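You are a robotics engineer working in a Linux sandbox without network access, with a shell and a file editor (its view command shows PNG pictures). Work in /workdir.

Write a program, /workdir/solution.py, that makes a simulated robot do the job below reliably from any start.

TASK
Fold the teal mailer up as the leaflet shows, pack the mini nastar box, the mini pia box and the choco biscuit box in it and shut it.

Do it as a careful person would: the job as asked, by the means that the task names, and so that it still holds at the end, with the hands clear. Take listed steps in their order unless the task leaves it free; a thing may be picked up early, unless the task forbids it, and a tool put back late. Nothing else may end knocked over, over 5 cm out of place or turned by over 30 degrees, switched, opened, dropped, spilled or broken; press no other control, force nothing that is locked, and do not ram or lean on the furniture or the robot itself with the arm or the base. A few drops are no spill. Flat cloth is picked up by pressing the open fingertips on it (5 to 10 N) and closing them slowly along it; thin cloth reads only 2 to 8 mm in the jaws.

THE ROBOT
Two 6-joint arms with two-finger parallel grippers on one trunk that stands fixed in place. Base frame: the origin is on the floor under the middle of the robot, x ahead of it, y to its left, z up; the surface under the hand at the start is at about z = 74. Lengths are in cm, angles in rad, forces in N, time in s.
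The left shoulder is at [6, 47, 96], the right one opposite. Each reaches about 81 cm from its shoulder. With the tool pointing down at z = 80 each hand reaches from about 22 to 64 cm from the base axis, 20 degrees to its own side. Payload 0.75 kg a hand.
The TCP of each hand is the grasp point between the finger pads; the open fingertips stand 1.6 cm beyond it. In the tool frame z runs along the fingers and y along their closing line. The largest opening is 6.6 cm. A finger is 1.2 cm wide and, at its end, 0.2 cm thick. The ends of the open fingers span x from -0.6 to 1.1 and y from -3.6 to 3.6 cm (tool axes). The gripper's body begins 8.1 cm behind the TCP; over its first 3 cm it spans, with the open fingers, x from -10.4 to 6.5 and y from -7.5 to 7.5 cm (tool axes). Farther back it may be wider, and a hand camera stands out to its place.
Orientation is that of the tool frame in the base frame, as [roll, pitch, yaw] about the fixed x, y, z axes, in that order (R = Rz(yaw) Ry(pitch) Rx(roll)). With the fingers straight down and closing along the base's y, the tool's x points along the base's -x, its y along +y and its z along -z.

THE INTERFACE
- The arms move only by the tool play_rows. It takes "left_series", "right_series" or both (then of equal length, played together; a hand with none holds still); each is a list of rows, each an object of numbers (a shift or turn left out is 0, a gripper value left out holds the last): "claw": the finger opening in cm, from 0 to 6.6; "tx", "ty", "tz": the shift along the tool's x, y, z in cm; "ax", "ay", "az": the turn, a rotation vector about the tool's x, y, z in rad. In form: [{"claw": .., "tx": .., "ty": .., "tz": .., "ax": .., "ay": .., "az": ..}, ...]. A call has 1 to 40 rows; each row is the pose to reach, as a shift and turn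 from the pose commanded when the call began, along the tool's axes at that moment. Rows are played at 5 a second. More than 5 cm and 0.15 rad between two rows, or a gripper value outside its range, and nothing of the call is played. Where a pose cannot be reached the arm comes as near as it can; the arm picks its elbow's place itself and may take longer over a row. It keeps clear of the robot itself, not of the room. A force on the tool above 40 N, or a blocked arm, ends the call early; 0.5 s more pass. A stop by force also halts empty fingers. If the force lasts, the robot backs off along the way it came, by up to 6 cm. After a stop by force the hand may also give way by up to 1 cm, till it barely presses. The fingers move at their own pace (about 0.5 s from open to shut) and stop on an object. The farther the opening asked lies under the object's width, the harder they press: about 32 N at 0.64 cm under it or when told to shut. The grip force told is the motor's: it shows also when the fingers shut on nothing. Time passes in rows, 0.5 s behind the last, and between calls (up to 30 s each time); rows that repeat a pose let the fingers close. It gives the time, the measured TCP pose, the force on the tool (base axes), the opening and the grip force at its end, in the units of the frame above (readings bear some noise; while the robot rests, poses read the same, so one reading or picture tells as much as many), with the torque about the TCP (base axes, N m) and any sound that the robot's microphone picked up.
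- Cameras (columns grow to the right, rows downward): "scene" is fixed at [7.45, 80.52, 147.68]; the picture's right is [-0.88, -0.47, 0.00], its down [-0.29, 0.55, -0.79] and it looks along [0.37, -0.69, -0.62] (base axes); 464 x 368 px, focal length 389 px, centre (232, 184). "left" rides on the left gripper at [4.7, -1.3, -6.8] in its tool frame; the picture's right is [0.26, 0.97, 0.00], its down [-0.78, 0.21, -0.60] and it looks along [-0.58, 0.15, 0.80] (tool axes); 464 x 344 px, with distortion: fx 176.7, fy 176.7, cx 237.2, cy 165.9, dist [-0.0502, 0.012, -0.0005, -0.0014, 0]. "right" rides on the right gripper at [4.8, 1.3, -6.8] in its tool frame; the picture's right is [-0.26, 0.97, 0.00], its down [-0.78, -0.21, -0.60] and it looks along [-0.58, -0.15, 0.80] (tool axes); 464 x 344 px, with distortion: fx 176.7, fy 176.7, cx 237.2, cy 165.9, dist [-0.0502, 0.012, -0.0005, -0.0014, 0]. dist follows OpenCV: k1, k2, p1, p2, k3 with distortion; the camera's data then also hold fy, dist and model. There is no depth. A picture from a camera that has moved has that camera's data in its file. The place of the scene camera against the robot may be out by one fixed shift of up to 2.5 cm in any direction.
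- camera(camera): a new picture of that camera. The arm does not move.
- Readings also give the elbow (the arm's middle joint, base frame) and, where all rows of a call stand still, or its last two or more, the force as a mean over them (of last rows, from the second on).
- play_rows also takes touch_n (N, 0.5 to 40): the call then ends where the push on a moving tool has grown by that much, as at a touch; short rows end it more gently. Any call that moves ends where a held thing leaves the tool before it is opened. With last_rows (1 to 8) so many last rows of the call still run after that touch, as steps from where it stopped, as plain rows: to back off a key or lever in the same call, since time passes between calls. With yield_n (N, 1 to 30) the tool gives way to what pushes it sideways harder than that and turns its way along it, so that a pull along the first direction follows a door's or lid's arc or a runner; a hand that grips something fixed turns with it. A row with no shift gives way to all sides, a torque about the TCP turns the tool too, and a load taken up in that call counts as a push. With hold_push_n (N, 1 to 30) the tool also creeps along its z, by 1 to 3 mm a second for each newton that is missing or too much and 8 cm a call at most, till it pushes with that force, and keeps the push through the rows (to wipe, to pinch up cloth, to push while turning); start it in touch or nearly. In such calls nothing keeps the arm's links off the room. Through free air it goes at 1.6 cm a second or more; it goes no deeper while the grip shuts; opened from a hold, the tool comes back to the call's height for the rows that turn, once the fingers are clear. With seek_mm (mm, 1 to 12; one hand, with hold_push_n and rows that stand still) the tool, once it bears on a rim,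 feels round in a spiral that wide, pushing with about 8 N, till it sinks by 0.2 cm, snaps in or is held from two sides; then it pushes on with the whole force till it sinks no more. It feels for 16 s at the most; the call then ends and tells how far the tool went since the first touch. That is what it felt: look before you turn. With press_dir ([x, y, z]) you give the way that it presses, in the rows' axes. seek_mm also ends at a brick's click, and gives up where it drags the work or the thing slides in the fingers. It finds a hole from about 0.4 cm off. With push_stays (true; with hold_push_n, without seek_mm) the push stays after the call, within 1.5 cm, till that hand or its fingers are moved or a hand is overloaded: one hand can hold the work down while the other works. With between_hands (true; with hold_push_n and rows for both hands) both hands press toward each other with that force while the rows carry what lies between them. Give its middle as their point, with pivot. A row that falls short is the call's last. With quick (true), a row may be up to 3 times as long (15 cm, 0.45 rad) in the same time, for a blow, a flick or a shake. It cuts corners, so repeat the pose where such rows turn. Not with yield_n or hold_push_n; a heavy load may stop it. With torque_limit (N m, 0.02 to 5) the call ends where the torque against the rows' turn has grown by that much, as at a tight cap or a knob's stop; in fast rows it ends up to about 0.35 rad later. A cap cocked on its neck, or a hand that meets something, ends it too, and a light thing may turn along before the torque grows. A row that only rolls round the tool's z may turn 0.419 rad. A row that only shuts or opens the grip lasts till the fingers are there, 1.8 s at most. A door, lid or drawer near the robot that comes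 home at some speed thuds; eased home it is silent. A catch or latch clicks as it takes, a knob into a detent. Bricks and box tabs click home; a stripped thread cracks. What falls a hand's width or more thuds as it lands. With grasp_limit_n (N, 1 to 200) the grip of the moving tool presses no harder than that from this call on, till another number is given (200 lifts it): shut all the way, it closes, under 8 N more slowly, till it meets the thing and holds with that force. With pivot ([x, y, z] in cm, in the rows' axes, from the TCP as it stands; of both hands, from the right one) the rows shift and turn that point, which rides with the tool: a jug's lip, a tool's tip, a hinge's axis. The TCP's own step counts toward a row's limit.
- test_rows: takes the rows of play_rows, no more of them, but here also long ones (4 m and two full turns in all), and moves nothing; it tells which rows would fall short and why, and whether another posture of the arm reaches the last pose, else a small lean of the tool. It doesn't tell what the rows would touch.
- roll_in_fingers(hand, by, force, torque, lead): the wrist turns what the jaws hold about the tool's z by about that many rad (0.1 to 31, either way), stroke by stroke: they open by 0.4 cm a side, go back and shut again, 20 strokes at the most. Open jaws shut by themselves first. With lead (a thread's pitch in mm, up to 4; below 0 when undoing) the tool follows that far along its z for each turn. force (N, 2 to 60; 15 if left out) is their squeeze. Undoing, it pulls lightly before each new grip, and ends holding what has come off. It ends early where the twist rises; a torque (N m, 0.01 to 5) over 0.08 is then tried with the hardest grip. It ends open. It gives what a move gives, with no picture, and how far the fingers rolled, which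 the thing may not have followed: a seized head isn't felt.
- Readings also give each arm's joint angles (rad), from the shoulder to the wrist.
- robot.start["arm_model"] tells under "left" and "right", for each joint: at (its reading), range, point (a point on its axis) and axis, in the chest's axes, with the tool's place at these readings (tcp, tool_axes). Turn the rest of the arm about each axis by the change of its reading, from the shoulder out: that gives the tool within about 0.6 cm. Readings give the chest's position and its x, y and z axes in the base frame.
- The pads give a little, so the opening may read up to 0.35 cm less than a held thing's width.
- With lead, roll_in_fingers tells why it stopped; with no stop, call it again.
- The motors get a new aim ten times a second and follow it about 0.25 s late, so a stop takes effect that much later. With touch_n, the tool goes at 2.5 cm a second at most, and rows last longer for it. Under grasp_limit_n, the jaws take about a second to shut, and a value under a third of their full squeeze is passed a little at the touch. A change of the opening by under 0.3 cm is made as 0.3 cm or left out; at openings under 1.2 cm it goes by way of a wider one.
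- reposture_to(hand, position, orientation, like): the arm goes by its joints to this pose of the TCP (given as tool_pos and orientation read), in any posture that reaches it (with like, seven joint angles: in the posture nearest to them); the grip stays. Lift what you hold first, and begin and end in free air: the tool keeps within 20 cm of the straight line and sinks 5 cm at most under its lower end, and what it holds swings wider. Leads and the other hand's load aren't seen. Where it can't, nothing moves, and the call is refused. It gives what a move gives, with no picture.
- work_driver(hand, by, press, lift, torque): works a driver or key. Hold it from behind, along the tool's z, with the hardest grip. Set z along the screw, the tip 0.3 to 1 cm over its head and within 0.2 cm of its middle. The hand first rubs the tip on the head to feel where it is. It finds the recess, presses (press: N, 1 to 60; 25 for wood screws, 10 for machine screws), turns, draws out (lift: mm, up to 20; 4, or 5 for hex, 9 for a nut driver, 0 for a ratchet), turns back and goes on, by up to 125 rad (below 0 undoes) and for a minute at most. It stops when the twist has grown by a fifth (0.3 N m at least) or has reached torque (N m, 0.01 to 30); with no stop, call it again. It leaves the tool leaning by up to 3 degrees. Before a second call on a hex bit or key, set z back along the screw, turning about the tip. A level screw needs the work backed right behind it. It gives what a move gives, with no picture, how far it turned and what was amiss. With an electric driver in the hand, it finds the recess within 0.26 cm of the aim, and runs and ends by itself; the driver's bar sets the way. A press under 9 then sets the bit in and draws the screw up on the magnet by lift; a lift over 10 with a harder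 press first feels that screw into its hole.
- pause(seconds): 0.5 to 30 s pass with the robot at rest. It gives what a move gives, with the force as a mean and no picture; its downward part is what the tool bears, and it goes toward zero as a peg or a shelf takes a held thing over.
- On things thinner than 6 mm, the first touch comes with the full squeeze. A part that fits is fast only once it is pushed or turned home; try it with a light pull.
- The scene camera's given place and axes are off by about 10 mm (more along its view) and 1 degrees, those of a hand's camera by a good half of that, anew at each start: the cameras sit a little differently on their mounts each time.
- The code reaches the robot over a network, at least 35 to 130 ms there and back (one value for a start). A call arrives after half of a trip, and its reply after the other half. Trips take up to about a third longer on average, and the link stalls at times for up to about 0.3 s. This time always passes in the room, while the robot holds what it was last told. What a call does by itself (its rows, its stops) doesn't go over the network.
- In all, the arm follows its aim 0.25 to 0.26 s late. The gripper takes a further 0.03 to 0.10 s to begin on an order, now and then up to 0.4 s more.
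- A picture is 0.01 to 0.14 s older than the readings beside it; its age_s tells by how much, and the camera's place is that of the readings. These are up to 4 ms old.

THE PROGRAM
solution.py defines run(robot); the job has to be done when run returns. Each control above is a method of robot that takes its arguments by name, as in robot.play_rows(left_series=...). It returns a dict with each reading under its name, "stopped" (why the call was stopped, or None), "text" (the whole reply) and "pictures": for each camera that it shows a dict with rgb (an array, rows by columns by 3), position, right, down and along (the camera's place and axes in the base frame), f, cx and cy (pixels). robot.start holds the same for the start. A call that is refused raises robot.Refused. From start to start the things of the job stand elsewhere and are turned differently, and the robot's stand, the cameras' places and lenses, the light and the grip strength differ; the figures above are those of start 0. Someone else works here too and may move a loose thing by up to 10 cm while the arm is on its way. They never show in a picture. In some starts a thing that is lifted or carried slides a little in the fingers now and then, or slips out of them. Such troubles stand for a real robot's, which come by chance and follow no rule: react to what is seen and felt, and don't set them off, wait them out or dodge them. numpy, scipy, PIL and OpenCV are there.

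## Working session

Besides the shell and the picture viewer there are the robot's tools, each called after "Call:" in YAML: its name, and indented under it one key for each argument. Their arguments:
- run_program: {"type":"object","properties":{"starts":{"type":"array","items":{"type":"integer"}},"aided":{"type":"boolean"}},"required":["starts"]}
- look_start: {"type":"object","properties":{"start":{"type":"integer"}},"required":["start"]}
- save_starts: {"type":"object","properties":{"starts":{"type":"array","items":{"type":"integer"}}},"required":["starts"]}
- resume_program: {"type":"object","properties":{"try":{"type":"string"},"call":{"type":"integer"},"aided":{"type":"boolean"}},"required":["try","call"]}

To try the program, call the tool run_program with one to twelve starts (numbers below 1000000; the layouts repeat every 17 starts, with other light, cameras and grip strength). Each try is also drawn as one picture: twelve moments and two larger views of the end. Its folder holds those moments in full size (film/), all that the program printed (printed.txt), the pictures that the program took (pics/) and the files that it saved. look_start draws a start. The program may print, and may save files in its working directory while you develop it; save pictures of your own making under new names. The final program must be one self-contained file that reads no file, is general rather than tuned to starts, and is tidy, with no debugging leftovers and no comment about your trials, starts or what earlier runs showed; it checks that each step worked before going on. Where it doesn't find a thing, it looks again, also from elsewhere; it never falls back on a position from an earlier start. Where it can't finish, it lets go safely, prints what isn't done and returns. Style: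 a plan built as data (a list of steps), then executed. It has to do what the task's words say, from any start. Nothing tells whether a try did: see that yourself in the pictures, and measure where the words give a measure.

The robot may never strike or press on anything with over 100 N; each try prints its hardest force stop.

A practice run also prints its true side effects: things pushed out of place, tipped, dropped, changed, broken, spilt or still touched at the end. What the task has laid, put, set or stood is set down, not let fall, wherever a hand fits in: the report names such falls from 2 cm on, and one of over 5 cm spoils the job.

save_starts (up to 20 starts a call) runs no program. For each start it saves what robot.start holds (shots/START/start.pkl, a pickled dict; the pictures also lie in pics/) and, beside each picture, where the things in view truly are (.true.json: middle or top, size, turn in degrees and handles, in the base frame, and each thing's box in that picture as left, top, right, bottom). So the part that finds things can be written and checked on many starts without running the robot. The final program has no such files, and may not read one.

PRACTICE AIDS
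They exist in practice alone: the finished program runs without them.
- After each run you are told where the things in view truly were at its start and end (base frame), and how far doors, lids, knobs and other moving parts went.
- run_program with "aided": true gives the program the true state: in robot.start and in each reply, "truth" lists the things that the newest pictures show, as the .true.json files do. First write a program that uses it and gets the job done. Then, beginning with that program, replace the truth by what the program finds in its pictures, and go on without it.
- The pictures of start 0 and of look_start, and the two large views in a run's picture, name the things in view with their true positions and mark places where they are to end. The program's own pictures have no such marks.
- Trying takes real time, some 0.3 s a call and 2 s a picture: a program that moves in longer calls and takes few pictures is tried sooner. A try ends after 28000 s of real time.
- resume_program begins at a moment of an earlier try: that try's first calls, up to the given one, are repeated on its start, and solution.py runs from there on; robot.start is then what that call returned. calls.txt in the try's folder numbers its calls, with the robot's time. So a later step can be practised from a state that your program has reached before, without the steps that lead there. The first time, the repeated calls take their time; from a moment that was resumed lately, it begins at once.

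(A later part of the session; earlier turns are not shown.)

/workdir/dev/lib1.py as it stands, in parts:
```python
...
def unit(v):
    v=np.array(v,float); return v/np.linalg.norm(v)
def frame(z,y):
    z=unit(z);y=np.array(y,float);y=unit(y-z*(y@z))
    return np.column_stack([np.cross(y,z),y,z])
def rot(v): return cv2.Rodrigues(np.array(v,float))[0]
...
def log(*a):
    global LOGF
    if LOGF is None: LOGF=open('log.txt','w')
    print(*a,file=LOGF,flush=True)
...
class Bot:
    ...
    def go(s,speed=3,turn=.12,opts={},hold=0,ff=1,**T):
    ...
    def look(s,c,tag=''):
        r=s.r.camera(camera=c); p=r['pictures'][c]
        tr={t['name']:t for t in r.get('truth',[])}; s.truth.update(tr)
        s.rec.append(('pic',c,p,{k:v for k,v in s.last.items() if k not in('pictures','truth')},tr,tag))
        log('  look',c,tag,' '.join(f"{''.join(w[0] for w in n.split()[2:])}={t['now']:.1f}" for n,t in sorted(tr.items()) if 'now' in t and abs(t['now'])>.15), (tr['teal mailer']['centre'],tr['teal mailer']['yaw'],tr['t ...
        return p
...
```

```bash
cd /workdir; ls; ls dev runs; cat dev/lib1.py; cat dev/e2.py
```

```text
dev
geo.py
leaf.png
m.png
pics
r.png
rect.py
runs
shots
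solution.py
start0
dev:
a1.py
a2.py
a3.py
a4.py
a5.py
a6.py
e1.py
e2.py
lib0.py
lib1.py
mont.py
vis0.py

runs:
002_start5
003_start5
004_start5
005_start5
006_start5
007_start5
008_start5
009_start5
010_start5
011_start5
012_start5
013_start5
import pickle
import numpy as np
import cv2
from scipy.spatial.transform import Rotation as Rot
np.set_printoptions(precision=2,suppress=True,linewidth=200)
HANDS=('left','right'); JOINTS=[0,1,3,4,5,6]
TIP=np.array([.42,0,1.72])
KP=np.array([75,250,227,78,100,10.4])
LAG=np.array([4.5,11,8,3,3.5,7])*1e-3
def unit(v):
    v=np.array(v,float); return v/np.linalg.norm(v)
def frame(z,y):
    z=unit(z);y=np.array(y,float);y=unit(y-z*(y@z))
    return np.column_stack([np.cross(y,z),y,z])
def rot(v): return cv2.Rodrigues(np.array(v,float))[0]
def rvec(R): return Rot.from_matrix(R).as_rotvec()
LOGF=None
def log(*a):
    global LOGF
    if LOGF is None: LOGF=open('log.txt','w')
    print(*a,file=LOGF,flush=True)
class Arm:
    def __init__(s,h,st):
        m=st['arm_model'][h]; s.h=h
        s.at=np.array(m['at'])[JOINTS]; s.rng=np.array(m['range'])[JOINTS]; s.pt=np.array(m['point'])[JOINTS]+[0,0,96]
        s.ax=np.array([unit(m['axis'][j]) for j in JOINTS]); s.tcp=np.array(m['tcp'])+[0,0,96]; s.R0=Rot.from_matrix(np.array(m['tool_axes']).T).as_matrix()
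        s.dq=np.zeros(6); s.q=np.array(st[h+'_joint angles'])[JOINTS]; s.aim=s.q.copy(); s.cmd=s.q.copy(); s.lag=np.zeros(6); s.claw=st[h+'_gripper_width']; s.push=np.zeros(3)
    def fk(s,q):
        R=np.eye(3);t=np.zeros(3); A=[];P=[]
        for ax,pt,a in zip(s.ax,s.pt,q-s.at):
            A.append(R@ax);P.append(R@pt+t); Q=rot(ax*a); t=t+R@(pt-Q@pt); R=R@Q
        return R@s.tcp+t,R@s.R0,np.array(A),np.array(P)
    def tip(s,q):
        p,R,A,P=s.fk(q+s.dq); return p+R@TIP,R,A,P
    def ik(s,p,R,q):
        q=q.copy()
        for i in range(30):
            p0,R0,A,P=s.tip(q); e=np.r_[p-p0,rvec(R@R0.T)*20]
            if np.abs(e).max()<.003: break
            Jm=np.vstack([np.cross(A,p0-P).T,A.T*20]); d=np.linalg.solve(Jm.T@Jm+.05*np.eye(6),Jm.T@e)
            q=np.clip(q+d/max(1,np.abs(d).max()/.3),s.rng[:,0]+.02,s.rng[:,1]-.02)
        if np.abs(e).max()>.1: log('   IK MISS',s.h,p,e,q)
        return q
class Bot:
    def __init__(s,robot):
        s.r=robot; s.last=dict(robot.start); s.rec=[]
        st=robot.start if 'arm_model' in robot.start else pickle.load(open('/workdir/shots/5/start.pkl','rb'))
        s.arm={h:Arm(h,st) for h in HANDS}
        s.truth={t['name']:t for t in robot.start.get('truth',[])}
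    def read(s,h): return s.arm[h].tip(s.arm[h].q)[:2]
    def aim(s,h): return s.arm[h].tip(s.arm[h].aim)[:2]
    def go(s,speed=3,turn=.12,opts={},hold=0,ff=1,**T):
        T={h:[(tuple(x)+(None,)*4)[:4] for x in (w if isinstance(w,list) else [w])] for h,w in T.items()}
        K=max(map(len,T.values())); rows={h:[] for h in T}; cur={h:(*s.aim(h),s.arm[h].claw,s.arm[h].push) for h in T}
        for k in range(K):
            nx={h:tuple(c if v is None else v for v,c in zip(w[min(k,len(w)-1)],cur[h])) for h,w in T.items()}
            n=1
            for h in T: n=max(n,np.linalg.norm(np.array(nx[h][3])-cur[h][3])/3,np.linalg.norm(np.array(nx[h][0])-cur[h][0])/speed,np.linalg.norm(rvec(cur[h][1].T@nx[h][1]))/turn)
            n=int(np.ceil(n-1e-6))
            for h in T:
                p0,R0,c0,f0=cur[h]; p,R,c,f1=nx[h]; p=np.array(p,float); f1=np.array(f1,float); r=rvec(R0.T@R)
                rows[h]+=[(p0+(p-p0)*f,R0@rot(r*f),c,f0+(f1-f0)*f) for f in np.arange(1,n+1)/n]
                cur[h]=(p,R,c,f1)
        for h in T: rows[h]+=[rows[h][-1]]*hold
        N=len(rows[h])
        for i in range(0,N,40):
            kw={}
            for h in T:
                a=s.arm[h]; p0,R0=a.fk(a.cmd)[:2]; out=[]
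                for p,R,c,f in rows[h][i:i+40]:
                    q=a.ik(p,R,a.aim); a.lag=np.clip(a.lag+3*(q-a.aim),-LAG,LAG); a.aim=q; a.claw=c; a.push=f
                    pt,_,A,Pn=a.tip(q); a.cmd=q+ff*a.lag+np.cross(A,pt-Pn)@(s.MR@f)/100/KP
                    p,R=a.fk(a.cmd)[:2]
                    out.append(dict(zip(['tx','ty','tz','ax','ay','az','claw'],map(float,np.r_[R0.T@(p-p0),rvec(R0.T@R),np.clip(c,0,6.6)]))))
                kw[h+'_series']=out
            r=s.r.play_rows(**kw,**opts); s.last=r
            for h in HANDS: s.arm[h].q=np.array(r[h+'_joint angles'])[JOINTS]
            for h in T:
                a=s.arm[h]; p,R=s.aim(h)
                log(f"{r['clock']:.1f} {h[0]} aim",s.local(p),'err',s.local(s.read(h)[0])-s.local(p),'dq',np.round(1000*(a.q-a.aim)).astype(int),'F',(s.MR.T@np.array(r.get(h+'_mean force',r[h+'_force']))).round(1),'w',r[h+'_gripper_width'],'STOP' if r['stopped'] else '')
                if r['stopped']: a.aim=a.q.copy(); a.cmd=a.q.copy(); a.lag*=0; a.push=np.zeros(3)
            extra=[l for l in r['text'].split('\n') if not l.startswith(('left_','right_','chest','clock','left joints','right joints'))]
            extra=[l[:150] for l in extra if not l.startswith('stops so')]
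            if extra: log('   ',extra)
            s.rec.append(('move',{k:v for k,v in r.items() if k not in('pictures','truth')},{h:(a.aim,a.cmd) for h,a in s.arm.items()}))
            if r['stopped']: return r
        return r
    def servo(s,h,p,R,c=None,tol=.08,n=4,mask=(1,1,1)):
        a=s.arm[h]
        for i in range(n):
            e=(s.local(p)-s.local(s.read(h)[0]))*mask
            if np.abs(e).max()<tol: break
            s.go(**{h:(s.aim(h)[0]+s.MR@e*.7,R,c)},hold=1)
    def local(s,p): return s.MR.T@(p-s.Mc)
    def P(s,u,v,w): return s.Mc+s.MR@[u,v,w]
    def F(s,z,y): return s.MR@frame(z,y)
    def look(s,c,tag=''):
        r=s.r.camera(camera=c); p=r['pictures'][c]
        tr={t['name']:t for t in r.get('truth',[])}; s.truth.update(tr)
        s.rec.append(('pic',c,p,{k:v for k,v in s.last.items() if k not in('pictures','truth')},tr,tag))
        log('  look',c,tag,' '.join(f"{''.join(w[0] for w in n.split()[2:])}={t['now']:.1f}" for n,t in sorted(tr.items()) if 'now' in t and abs(t['now'])>.15), (tr['teal mailer']['centre'],tr['teal mailer']['yaw'],tr['teal mailer']['tilt']) if 'teal mailer' in tr else '')
        return p
    def sync(s):
        t=s.truth['teal mailer']; s.Mc=np.array([t['centre'][0]+.76,t['centre'][1]-.04,74.]); s.MR=rot([0,0,np.radians(t['yaw']+.5)])
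    def save(s): pickle.dump(s.rec,open('rec.pkl','wb'))
def sd(a): return np.sin(np.radians(a))
def cd(a): return np.cos(np.radians(a))
def run(robot):
    b=Bot(robot)
    b.arm['left'].dq=np.radians([-0.71,-0.42,0.41,1.94,-2.44,-1.59]); b.arm['right'].dq=np.radians([0.23,0.34,-0.18,-0.53,-2.94,5.58])
    b.Mc=np.array([35.66,5.76,74.0]); b.MR=rot([0,0,np.radians(-81.5)])
    try: main(b)
    finally: b.save()
def lift(b,edge,hinge,v,al,w,f,angs):
    P,F=b.P,b.F
    log('====',al,w,f)
    RR=F([-cd(al),0,-sd(al)],[-1,0,0]); o=RR[:,1]*w/2
    b.go(right=[(P(edge+1,v,6)+o,RR,w,(0,0,0)),(P(edge+1,v,1.5)+o,)],speed=2)
    b.go(right=[(P(edge+.9,v,.15)+o,),(P(edge+.1,v,.12)+o,)],speed=.3)
    b.go(right=(P(edge-.1,v,.08)+o,RR,w,(-f,0,0)),speed=.3)
    p0=b.local(b.read('right')[0]-o); L=p0[0]-hinge; log('p0',p0)
    for a in angs:
        b.go(right=[(P(hinge+L*cd(a),p0[1],p0[2]+L*sd(a))+o,RR,w,(-f*cd(a),0,-f*sd(a)))],speed=2,hold=1)
        p=b.local(b.read('right')[0]-o); log('   tip',p,'angle',np.degrees(np.arctan2(p[2]-p0[2],p[0]-hinge)).round(1)); b.look('right',a)
        if b.truth['teal mailer right front ear']['now']<a/2-8: break
    b.go(right=[(None,None,None,(0,0,0)),(P(edge+2,v,L*sd(a)+1)+o,)]); b.look('right','free')
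def main(b):
    P,F=b.P,b.F
    RL=F([sd(25),0,-cd(25)],[0,1,0])
    b.go(left=(P(-2,-6,10),RL,6.6),right=(P(14,-8,10),F([-cd(80),0,-sd(80)],[-1,0,0]),0))
    b.go(left=(P(-2,-6,2),RL,6.6))
    b.go(left=(P(-2,-6,.4),RL,6.6),speed=.5)
    b.go(left=(P(-2,-6,.4),RL,6.6,(0,0,-22)),hold=2)
    b.look('right'); b.sync()
    lift(b,12.86,8.5,-8,80,6,12,[4,8,8,8,12,16,20,25,30,40,50,60,70])
    b.look('scene')
```

```bash
cd /workdir; cat dev/vis0.py; cat dev/mont.py; cat rect.py | head -60
```

```text
import pickle,sys,cv2
import numpy as np
from scipy.spatial.transform import Rotation as Rot
from scipy.ndimage import map_coordinates
from scipy.optimize import least_squares
np.set_printoptions(precision=2,suppress=True,linewidth=200)
def rot(v): return Rot.from_rotvec(np.array(v,float)).as_matrix()
def rvec(R): return Rot.from_matrix(R).as_rotvec()
def campose(p): 
    R=np.column_stack([p['right'],p['down'],p['along']]); return np.array(p['position'],float),Rot.from_matrix(R).as_matrix()
def proj(p,pose,P):
    d=(P-pose[0])@pose[1]; z=np.maximum(d[...,2],1e-3); x=d[...,0]/z; y=d[...,1]/z
    if 'dist' in p:
        k1,k2,p1,p2,k3=p['dist']; r=np.minimum(x*x+y*y,6); g=1+k1*r+k2*r*r+k3*r**3
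        x,y=x*g+2*p1*x*y+p2*(r+2*x*x), y*g+p1*(r+2*y*y)+2*p2*x*y
    return np.stack([p['f']*x+p['cx'],p.get('fy',p['f'])*y+p['cy']],-1)
HALF=[(0,-12.2),(8.4,-12.2),(8.45,-12.0),(10.3,-11.9),(12.86,-10.45),(12.86,-5.6),(12.5,-5.2),(12.5,-5.0),(16.08,-5.0),(16.1,-4.62),(23.92,-4.33),(23.92,4.33),(16.1,4.62),(16.08,5.0),(12.5,5.0),(12.5,5.2),(12.86,5.6),(12.86,10.45),(10.3,11.9),(8.45,12.0),(7.9,12.45),(9.3,12.8),(10.7,13.5),(12.3,14.7),(14.0,16.5),(14.0,18.7),(7.7,21.03),(7.7,21.66),(7.2,21.7),(7.2,26.3),(6.95,27.3),(6.2,28.08),(5.2,28.35),(0,28.35)]
def outline(half=HALF):
    h=np.array(half,float); return np.vstack([h,(h*[-1,1])[-2:0:-1]])
def samples(poly,step=.5,margin=.25):
    P=[];N=[];I=[]
    for i,(a,b) in enumerate(zip(poly,np.roll(poly,-1,0))):
        L=np.linalg.norm(b-a)
        if L<2*margin+.1: continue
        t=(b-a)/L
        for s in np.linspace(margin,L-margin,max(1,int((L-2*margin)/step)+1)): P.append(a+t*s);N.append([t[1],-t[0]]);I.append(i)
    return np.array(P),np.array(N),np.array(I)
def maps(rgb):
    f=rgb.astype(np.float32)
    teal=(f[...,1]-f[...,0])/(f[...,1]+f[...,0]+20)
    return teal,f
def edges(p,pose,M,P,N,reach):
    """M=(centre,R). returns 3d pts, image normals, found pts"""
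    c,R=M; P3=np.c_[P,np.zeros(len(P))]@R.T+c; N3=np.c_[N,np.zeros(len(P))]@R.T
    facing=((pose[0]-P3)*N3).sum(1)>0
    P3[:,2]=np.where(facing,74.0,74.3)
    q=proj(p,pose,P3); T3=np.cross([0,0,1],N3); t=proj(p,pose,P3+.05*T3)-q; t/=np.linalg.norm(t,axis=1)[:,None]+1e-9
    n=np.c_[t[:,1],-t[:,0]]; n*=np.sign(((proj(p,pose,P3+.05*N3)-q)*n).sum(1))[:,None]
    f=p['rgb'].astype(np.float32); g=cv2.GaussianBlur(f[...,0]-f[...,1],(0,0),.6); teal,_=maps(p['rgb']); red=f[...,0]
    s=np.arange(-reach-2,reach+2.01,.5); Q=q[:,None]+n[:,None]*s[None,:,None]
    sm=lambda im:map_coordinates(im,[Q[...,1],Q[...,0]],order=1,mode='nearest')
    G=sm(g);Te=sm(teal);Re=sm(red)
    d=G[:,5:-3]-G[:,3:-5]; ok=(Te[:,:-8]>.2)&(Te[:,8:]<.05)&(Re[:,8:]>70)
    sc=np.where(ok,d,0)*(1-.5*np.abs(s[4:-4])/reach); k=sc.argmax(1); i=np.arange(len(k)); kk=np.clip(k,1,d.shape[1]-2)
    a,b_,c_=d[i,kk-1],d[i,kk],d[i,kk+1]; off=np.clip(.5*(a-c_)/np.minimum(a-2*b_+c_,-1e-6),-1,1)
    e=s[4:-4][kk]+off*.5; E=q+n*e[:,None]; H,W=g.shape
    good=(sc[i,k]>4)&(E[:,0]>3)&(E[:,0]<W-4)&(E[:,1]>3)&(E[:,1]<H-4)&(((P3-pose[0])@pose[1])[:,2]>2)
    return P3,n,E,good
def fit(p,M,poly,pose=None,reaches=(25,15,8,4,3,2)):
    pose=pose or campose(p); P,N,I=samples(poly)
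    for reach in reaches:
        P3,n,E,g=edges(p,pose,M,P,N,reach)
        def mk(x): return pose[0]+x[:3],rot(x[3:])@pose[1]
        def res(x): return np.r_[((proj(p,mk(x),P3[g])-E[g])*n[g]).sum(1),x[:3]*.5,x[3:]*10]
        r=least_squares(res,np.zeros(6),loss='cauchy',f_scale=reach/4); pose=mk(r.x)
    return pose,r.fun[:-6],I[g]
def mpose(t):
    return np.array(t['centre'],float),rot([0,0,np.radians(t['yaw'])])
def draw(p,pose,M,poly,sc=2):
    im=cv2.resize(p['rgb'],None,fx=sc,fy=sc,interpolation=cv2.INTER_CUBIC)
    P,N,I=samples(poly,.3,0.02); q=proj(p,pose,np.c_[P,np.zeros(len(P))+.2]@M[1].T+M[0])
    for x,y in q: 
        if abs(x)<1e4 and abs(y)<1e4: cv2.circle(im,(int((x+.5)*sc),int((y+.5)*sc)),1,(255,0,0),-1)
    return im
import sys
from PIL import Image
out=sys.argv[1]; cols=int(sys.argv[2]); sc=float(sys.argv[3]); fs=sys.argv[4:]
ims=[Image.open(f).convert('RGB') for f in fs]
ims=[i.resize((int(i.width*sc),int(i.height*sc)),Image.LANCZOS) for i in ims]
w=max(i.width for i in ims);h=max(i.height for i in ims)
W=Image.new('RGB',(w*cols,h*((len(ims)+cols-1)//cols)))
for k,i in enumerate(ims): W.paste(i,((k%cols)*w,(k//cols)*h))
W.save(out)
import json,pickle,sys,cv2
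import numpy as np
def project(p,P):
    d=P-np.asarray(p['position']); z=d@np.asarray(p['along']); x=d@np.asarray(p['right'])/z; y=d@np.asarray(p['down'])/z
    if 'dist' in p:
        k1,k2,p1,p2,k3=p['dist']; r=x*x+y*y; g=1+k1*r+k2*r*r+k3*r**3
        x,y=x*g+2*p1*x*y+p2*(r+2*x*x), y*g+p1*(r+2*y*y)+2*p2*x*y
    return np.stack([p['f']*x+p['cx'],p.get('fy',p['f'])*y+p['cy']],-1)
def truth(s):
    d={}
    for c in ['scene','left','right']:
        for t in json.load(open(f'shots/{s}/pics/000_{c}.true.json'))['things']: d[t['name']]=t
    return d
if __name__=='__main__':
    out=[]
    for s in [5,4]:
        st=pickle.load(open(f'shots/{s}/start.pkl','rb')); m=truth(s)['teal mailer']
        c=np.array(m['centre']); a=np.radians(m['yaw'])
        R=np.array([[np.cos(a),-np.sin(a),0],[np.sin(a),np.cos(a),0],[0,0,1]])
        u,v=np.meshgrid(np.arange(-30,30,1/15),np.arange(34,-18,-1/15))
        P=np.stack([u,v,0*u+.15],-1)@R.T+c
        p=st['pictures']['scene']; q=project(p,P).astype(np.float32)
        out.append(cv2.remap(p['rgb'],q[...,0],q[...,1],cv2.INTER_CUBIC))
    cv2.imwrite('r.png',np.hstack(out)[...,::-1])
```

View /workdir/start0/pics/000_scene.png

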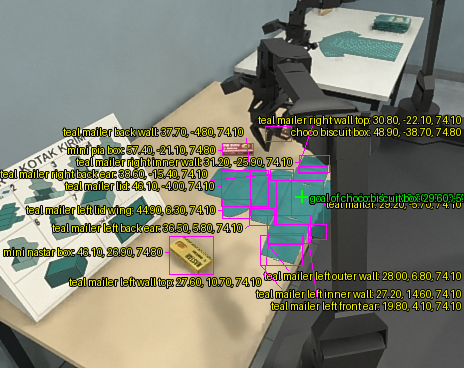

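View /workdir/leaf.png

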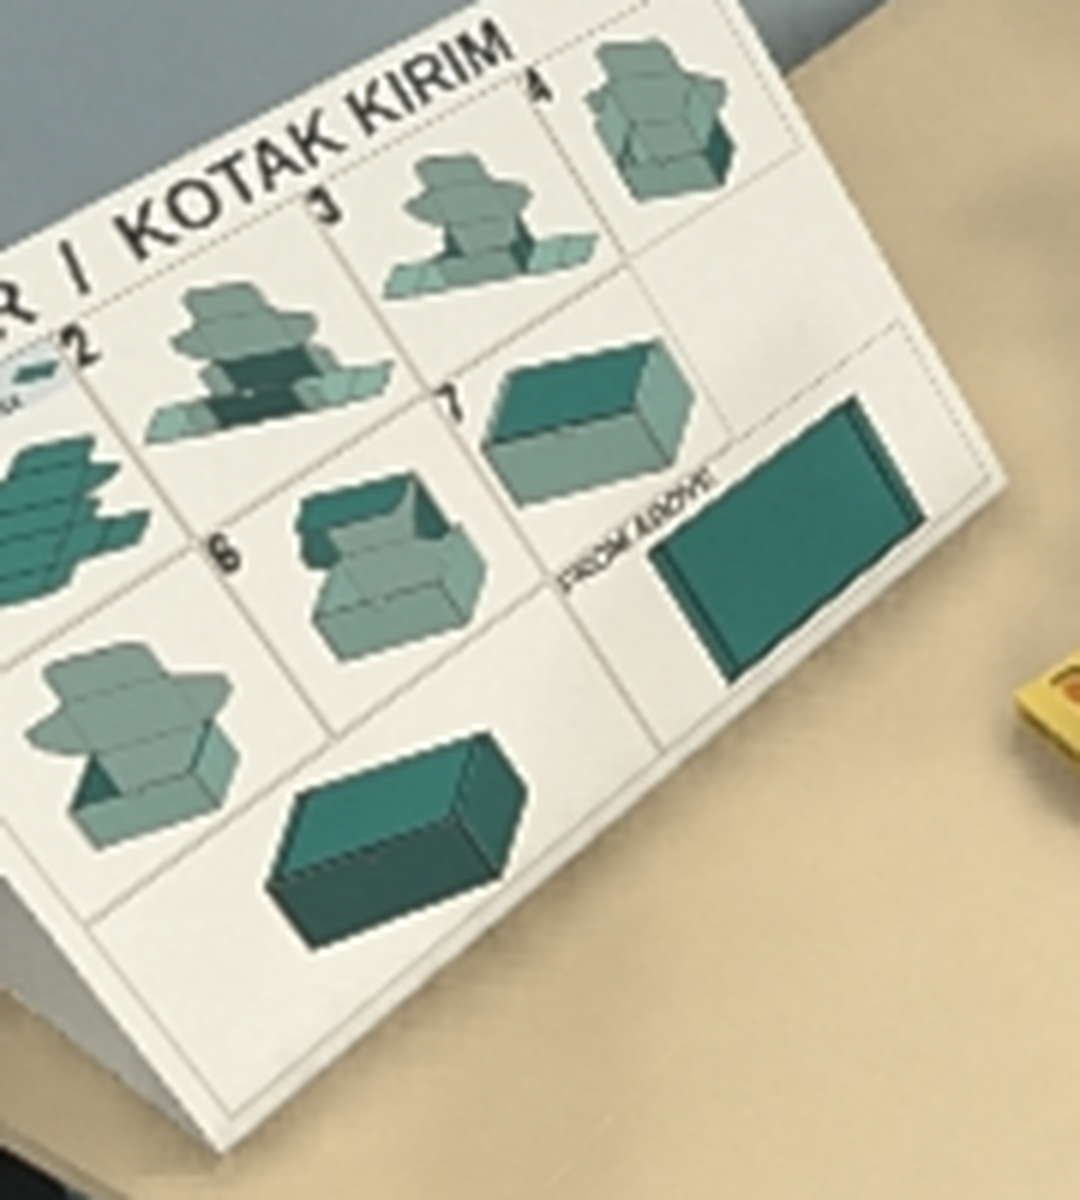

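```bash
cd /workdir; cat runs/013_start5/log.txt; ls runs/013_start5 runs/013_start5/pics runs/013_start5/film; python3 -c "
import json
d=json.load(open('shots/5/pics/000_scene.true.json'))
for k,v in d.items():
    if k!='things': print(k,v)
for t in d['things']: print(t)
" | cut -c1-600
```

```text
3.3 l aim [-2. -6. 10.] err [-0.13  0.11 -0.08] dq [  0   0   3 -13  -3   7] F [1.5 0.5 3.3] w 6.61 
3.3 r aim [14. -8. 10.] err [-0.01  0.12 -0.16] dq [-1  4 -1 -2 -5  5] F [-0.7  2.2  2.4] w 0.0 
4.5 l aim [-2. -6.  2.] err [-0.01  0.08 -0.09] dq [  0   3  -3 -14   1   6] F [2.2 1.7 3. ] w 6.61 
5.9 l aim [-2.  -6.   0.4] err [-0.02  0.13  0.09] dq [  0  -2  -2 -25   0  23] F [-4.8 -2.3  8.9] w 6.61 
8.5 l aim [-2.  -6.   0.4] err [0.03 0.11 0.12] dq [ -1  -2  -2 -10   1   7] F [-5.2 -0.5 29.8] w 6.61 
  look right   ([34.9, 5.7, 74.2], -82.0, 0)
==== 80 6 12
10.4 r aim [10.91 -8.    2.02] err [-0.01 -0.05 -0.17] dq [ 3  5 -4 -7  3 -1] F [-1.6 -0.1  2.7] w 5.99 
12.7 r aim [10.01 -8.    0.64] err [ 0.13  0.1  -0.22] dq [-2  8 -7 -7  7  7] F [ 7.5 -5.6  3.1] w 5.99 
14.1 r aim [ 9.81 -8.    0.6 ] err [-0.01  0.01 -0.02] dq [  2   3  -7 -10   8  10] F [19.6 -6.9  3.2] w 6.16 
p0 [12.75 -7.99  0.06]
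15.1 r aim [ 9.78 -7.99  0.88] err [ 0.07 -0.01 -0.36] dq [  2  11  -7 -12   5   9] F [14.1 -1.7 -4. ] w 6.16 
   tip [12.81 -7.99  0.  ] angle -0.8
  look right 4 rfe=1.2 ([34.9, 5.7, 74.2], -82.0, 0)
16.2 r aim [ 9.75 -7.99  1.17] err [ 0.05  0.03 -0.46] dq [  2  12  -6 -10  -1   6] F [10.1  2.6 -6. ] w 6.16 
   tip [12.76 -7.95  0.19] angle 1.7
  look right 8 rfe=2.4 ([34.9, 5.7, 74.2], -82.0, 0)
17.3 r aim [ 9.75 -7.99  1.17] err [ 0.05  0.03 -0.46] dq [  2  12  -6 -10  -1   6] F [ 9.9  1.7 -5.6] w 6.16 
   tip [12.76 -7.95  0.19] angle 1.7
  look right 8 rfe=2.4 ([34.9, 5.7, 74.2], -82.0, 0)
18.4 r aim [ 9.75 -7.99  1.17] err [ 0.05  0.03 -0.46] dq [  2  12  -6 -10  -1   6] F [ 9.6  1.6 -5.6] w 6.16 
   tip [12.76 -7.95  0.19] angle 1.7
  look right 8 rfe=2.4 ([34.9, 5.7, 74.2], -82.0, 0)
19.5 r aim [ 9.7  -7.99  1.47] err [ 0.14 -0.02 -0.62] dq [ 1 15 -4 -9 -2  3] F [10.1  1.5 -5.4] w 6.16 
   tip [12.8  -8.01  0.32] angle 3.4
  look right 12 rfe=5.1 ([34.9, 5.7, 74.2], -82.0, 0)
20.6 r aim [ 9.63 -7.99  1.75] err [ 0.16  0.03 -0.64] dq [  1  15  -3 -12  -5   9] F [10.5  1.1 -5.6] w 6.14 
   tip [12.75 -7.95  0.59] angle 7.1
  look right 16 rfe=8.5 ([34.9, 5.7, 74.2], -82.0, 0)
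21.7 r aim [ 9.54 -7.99  2.04] err [ 0.22  0.05 -0.74] dq [  0  15   1 -10 -11   8] F [10.   0.7 -5.4] w 6.14 
   tip [12.71 -7.93  0.78] angle 9.6
  look right 20 rfe=10.2 ([34.9, 5.7, 74.2], -82.0, 0)
22.8 r aim [ 9.4  -7.99  2.38] err [ 0.3   0.06 -0.82] dq [-2 18 -1 -8 -6  4] F [10.4  0.6 -4.4] w 6.14 
   tip [12.65 -7.93  1.04] angle 13.3
  look right 25 rfe=13.9 ([34.9, 5.7, 74.2], -82.0, 0)
23.9 r aim [ 9.23 -7.99  2.71] err [ 0.39  0.07 -0.87] dq [ -3  21  -7 -13   5  10] F [10.   1.  -3.8] w 6.12 
   tip [12.57 -7.92  1.31] angle 17.1
  look right 30 rfe=17.6 ([34.9, 5.7, 74.2], -82.0, 0)
25.0 r aim [ 8.8  -7.99  3.31] err [ 0.63  0.03 -1.13] dq [ -5  24  -3 -14   5   8] F [11.   1.  -3.7] w 6.12 
   tip [12.39 -7.96  1.67] angle 22.4
  look right 40 rfe=22.5 ([34.9, 5.7, 74.2], -82.0, 0)
26.1 r aim [ 8.28 -7.99  3.84] err [ 1.08  0.07 -1.39] dq [-11  24   7 -14   2   2] F [11.1 -0.6 -2.3] w 6.12 
   tip [12.31 -7.91  1.93] angle 26.1
  look right 50 rfe=27.2 ([34.9, 5.7, 74.1], -82.0, 0)
27.4 r aim [ 7.67 -7.99  4.26] err [ 1.35  0.01 -1.33] dq [-13  20  12 -15  10   6] F [15.5 -4.4  4. ] w 6.14 
   tip [11.97 -7.98  2.41] angle 34.1
  look right 60 rfe=35.1 ([34.9, 5.7, 74.1], -82.0, 0)
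28.6 r aim [ 7.   -7.99  4.57] err [ 1.93  0.09 -1.56] dq [-21  21  17 -18  20   3] F [20.5 -8.5  8.6] w 6.17 
   tip [11.89 -7.89  2.49] angle 35.7
  look right 70 rfe=35.9 ([34.9, 5.7, 74.1], -82.0, 0)
30.5 r aim [11.91 -8.    5.51] err [ 0.08  0.37 -0.39] dq [-5 13 -9 -6 -3  1] F [-6.4  6.3 -2.5] w 5.99 
  look right free rfe=14.5 ([34.9, 5.7, 74.1], -82.0, 0)
  look scene  rfe=14.5 ([34.9, 5.7, 74.1], -82.0, 0)
runs/013_start5:
calls.txt
film
film.png
log.txt
pics
printed.txt
rec.pkl
solution.py

runs/013_start5/film:
00_0s.png
01_6s.png
02_6s.png
03_13s.png
04_18s.png
05_18s.png
06_24s.png
07_24s.png
08_30s.png
09_31s.png
10_31s.png
11_31s.png

runs/013_start5/pics:
000_left.json
000_left.png
000_right.json
000_right.png
000_scene.json
000_scene.png
006_right.json
006_right.png
012_right.json
012_right.png
014_right.json
014_right.png
016_right.json
016_right.png
019_right.json
019_right.png
021_right.json
021_right.png
023_right.json
023_right.png
025_right.json
025_right.png
027_right.json
027_right.png
030_right.json
030_right.png
032_right.json
032_right.png
034_right.json
034_right.png
036_right.json
036_right.png
038_right.json
038_right.png
041_right.json
041_right.png
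042_scene.json
042_scene.png
time_s 0.0
{'name': 'teal mailer', 'centre': [34.9, 5.8, 74.1], 'size': [17.6, 9.8, 0.3], 'yaw': -82.0, 'tilt': 0, 'foot_top_z': [74.0, 74.3], 'box': [235, 162, 307, 204]}
{'name': 'mini nastar box', 'centre': [22.4, 25.3, 74.8], 'size': [11.0, 5.0, 1.6], 'yaw': 104.0, 'tilt': 0, 'foot_top_z': [74.0, 75.6], 'box': [161, 204, 207, 227]}
{'name': 'teal mailer inside', 'top': [35.2, 5.9, 74.3], 'size': [13.2, 7.1], 'yaw': -82.0}
{'name': 'mini pia box', 'centre': [34.4, -26.7, 74.8], 'size': [10.5, 5.2, 1.6], 'yaw': 109.0, 'tilt': 0, 'foot_top_z': [74.0, 75.6], 'box': [378, 194, 428, 222]}
{'name': 'choco biscuit box', 'centre': [61.8, -10.9, 74.8], 'size': [10.0, 4.8, 1.6], 'yaw': -160.0, 'tilt': 0, 'foot_top_z': [74.0, 75.6], 'box': [338, 77, 366, 116]}
{'name': 'teal mailer left back ear', 'centre': [41.6, 17.5, 74.1], 'handles': [[41.1, 19.0, 74.1]], 'moves': 'turns', 'axis': [0.99, 0.14, 0.0], 'pivot': [42.2, 15.4, 74.1], 'now': 0.0, 'shut_open': [90.0, 0.0], 'box': [221, 136, 240, 161]}
{'name': 'teal mailer left outer wall', 'centre': [33.1, 18.2, 74.1], 'moves': 'turns', 'axis': [0.99, 0.14, 0.0], 'pivot': [33.6, 14.5, 74.1], 'now': -0.0, 'shut_open': [90.0, 0.0], 'box': [205, 160, 237, 200]}
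{'name': 'teal mailer left wall top', 'centre': [32.5, 22.1, 74.1], 'moves': 'turns', 'axis': [0.99, 0.14, 0.0], 'pivot': [32.6, 21.8, 74.1], 'now': 0.0, 'shut_open': [90.0, 0.0], 'box': [203, 162, 208, 197]}
{'name': 'teal mailer back wall', 'centre': [43.3, 7.0, 74.1], 'moves': 'turns', 'axis': [0.14, -0.99, 0.0], 'pivot': [39.7, 6.5, 74.1], 'now': -0.0, 'shut_open': [90.0, 0.0], 'box': [238, 135, 306, 165]}
{'name': 'teal mailer left inner wall', 'centre': [32.0, 26.0, 74.1], 'handles': [[31.5, 28.8, 74.1]], 'moves': 'turns', 'axis': [0.99, 0.14, 0.0], 'pivot': [32.5, 22.4, 74.1], 'now': 0.0, 'shut_open': [90.0, 0.0], 'box': [175, 162, 206, 197]}
{'name': 'teal mailer left lid wing', 'centre': [50.0, 18.4, 74.1], 'handles': [[50.4, 21.5, 74.1]], 'moves': 'turns', 'axis': [0.99, 0.14, 0.0], 'pivot': [50.4, 15.8, 74.1], 'now': 0.0, 'shut_open': [90.0, 0.0], 'box': [221, 109, 244, 135]}
{'name': 'teal mailer left front ear', 'centre': [25.0, 15.1, 74.1], 'handles': [[25.2, 16.7, 74.1]], 'moves': 'turns', 'axis': [0.99, 0.14, 0.0], 'pivot': [25.1, 13.0, 74.1], 'now': -0.0, 'shut_open': [90.0, 0.0], 'box': [217, 200, 237, 228]}
{'name': 'teal mailer right wall top', 'centre': [37.2, -10.5, 74.1], 'moves': 'turns', 'axis': [-0.99, -0.14, 0.0], 'pivot': [37.1, -10.2, 74.1], 'now': 0.0, 'shut_open': [90.0, 0.0], 'box': [336, 168, 339, 204]}
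{'name': 'teal mailer right inner wall', 'centre': [37.8, -14.4, 74.1], 'handles': [[38.2, -17.2, 74.1]], 'moves': 'turns', 'axis': [-0.99, -0.14, 0.0], 'pivot': [37.2, -10.8, 74.1], 'now': 0.0, 'shut_open': [90.0, 0.0], 'box': [339, 168, 369, 204]}
{'name': 'teal mailer right outer wall', 'centre': [36.6, -6.6, 74.1], 'moves': 'turns', 'axis': [-0.99, -0.14, 0.0], 'pivot': [36.1, -2.9, 74.1], 'now': -0.0, 'shut_open': [90.0, 0.0], 'box': [307, 165, 337, 205]}
{'name': 'teal mailer right front ear', 'centre': [28.1, -5.9, 74.1], 'handles': [[28.6, -7.4, 74.1]], 'moves': 'turns', 'axis': [-0.99, -0.14, 0.0], 'pivot': [27.5, -3.8, 74.1], 'now': -0.0, 'shut_open': [90.0, 0.0], 'box': [305, 204, 324, 232]}
```

```bash
cd /workdir; python3 dev/mont.py m.png 2 1.5 runs/013_start5/film/07_24s.png runs/013_start5/pics/042_scene.png runs/013_start5/pics/038_right.png runs/013_start5/pics/041_right.png; python3 -c "
from PIL import Image
print(Image.open('runs/013_start5/film/07_24s.png').size, Image.open('runs/013_start5/film.png').size)"; tail -5 runs/013_start5/calls.txt; cat runs/013_start5/printed.txt | head
```

```text
(640, 400) (1280, 1000)
33 28.6 s play_rows
34 28.6 s camera
35 30.5 s play_rows
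36 30.6 s camera
37 30.6 s camera
```

View /workdir/m.png

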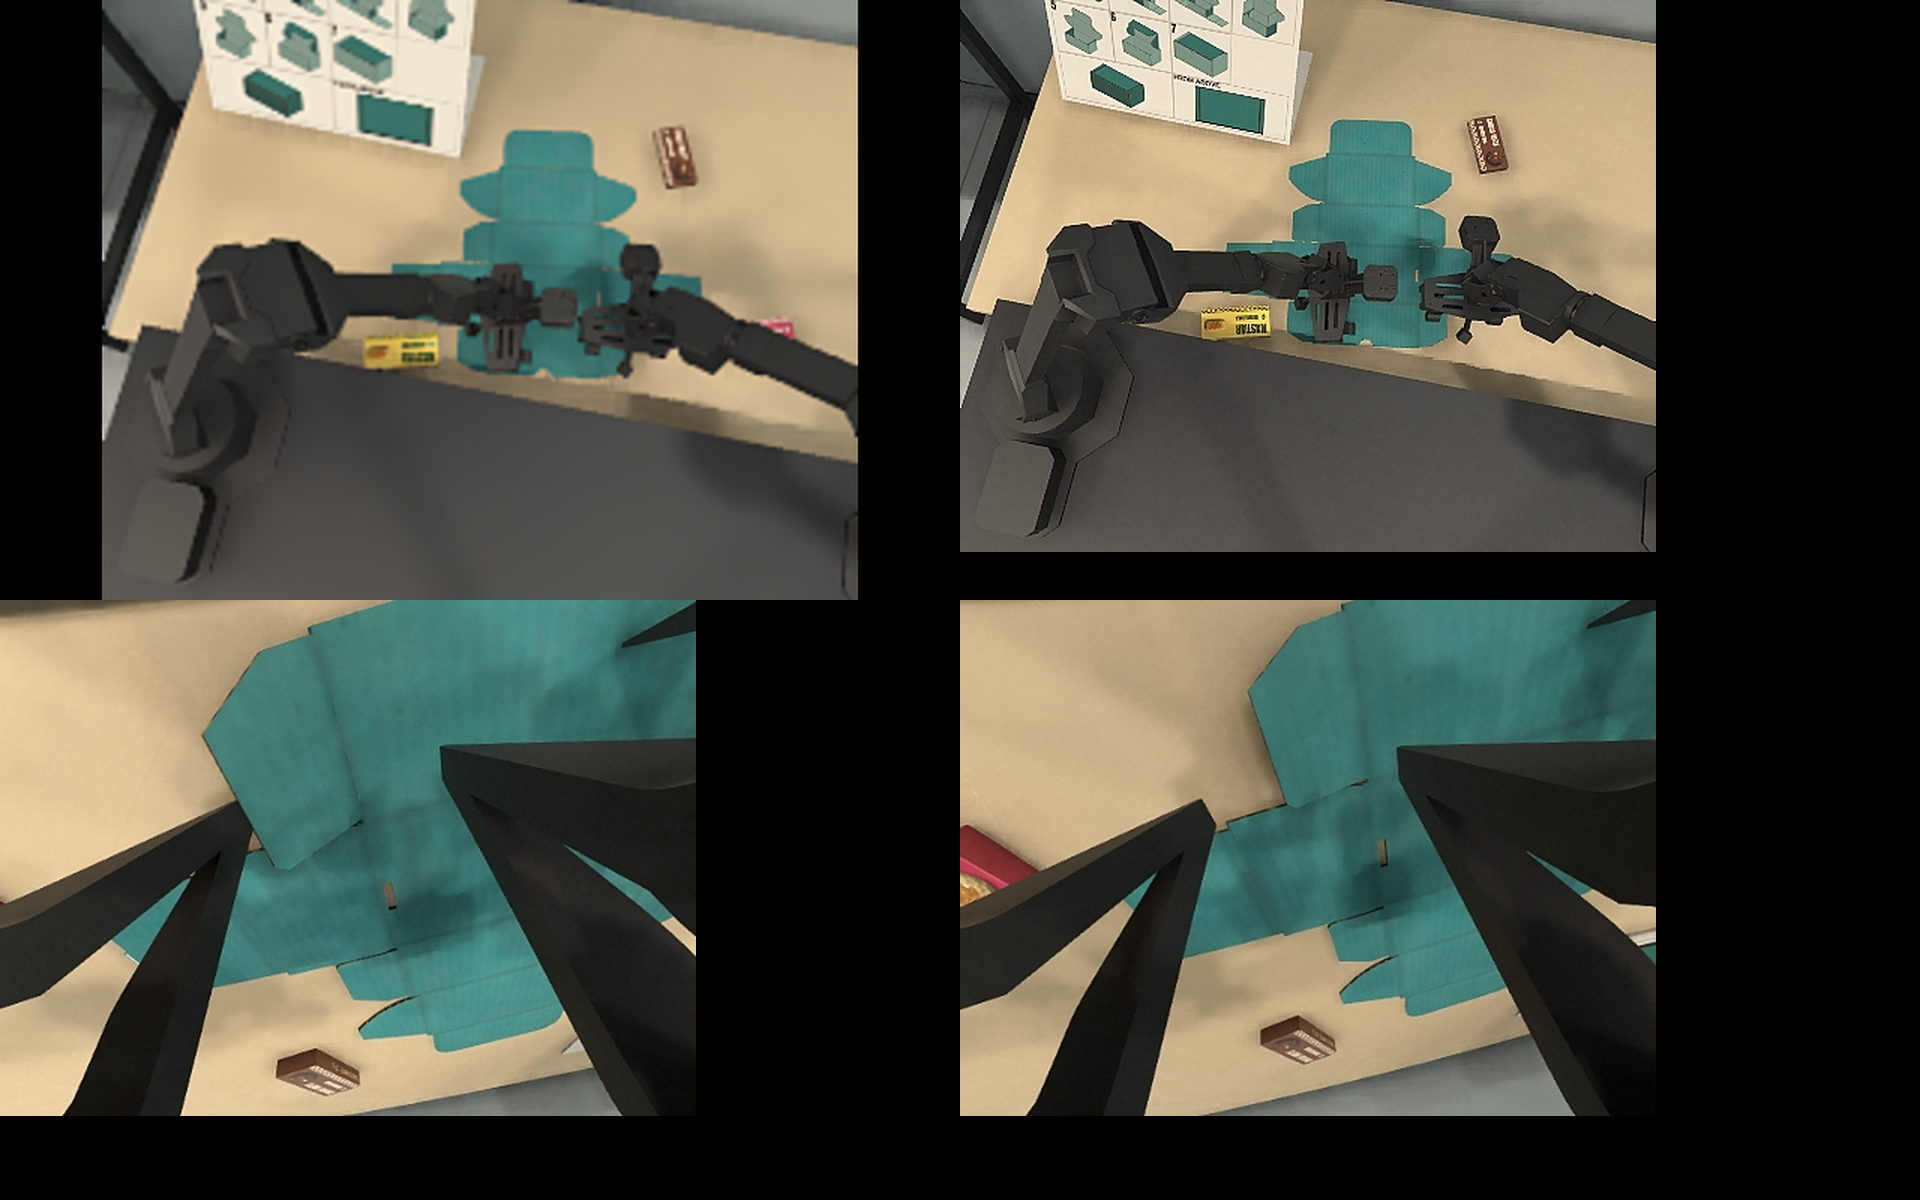

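```bash
cd /workdir; cat > dev/e3.py <<'EOF'
def main(b):
    p=b.r.start['pictures']['scene']; C=np.array(p['position']); log(C,p['along'])
    b.go(left=(np.array([35,45,105.]),frame([0,0,-1],[0,1,0]),6.6))
    T=np.array([42,-2,100.]); d=unit(C-(T+[0,-7,0]))
    z=unit(np.array([0,1,0])-d*d[1])
    R1=np.column_stack([-d,np.cross(z,-d),z])
    for w in (6.6,5,0):
        b.go(right=(T,R1,w),hold=4); b.look('scene',('yz',w))
    R2=R1@rot([0,0,np.pi/2])
    b.go(right=(T,R2,0),hold=4); b.look('scene',('xz',0))
    b.go(right=(T,R1@rot([0,0,-np.pi/2]),0),hold=4); b.look('scene',('xz',0))
EOF
cat dev/lib1.py dev/e3.py > solution.py
```

```text
(no output)
```

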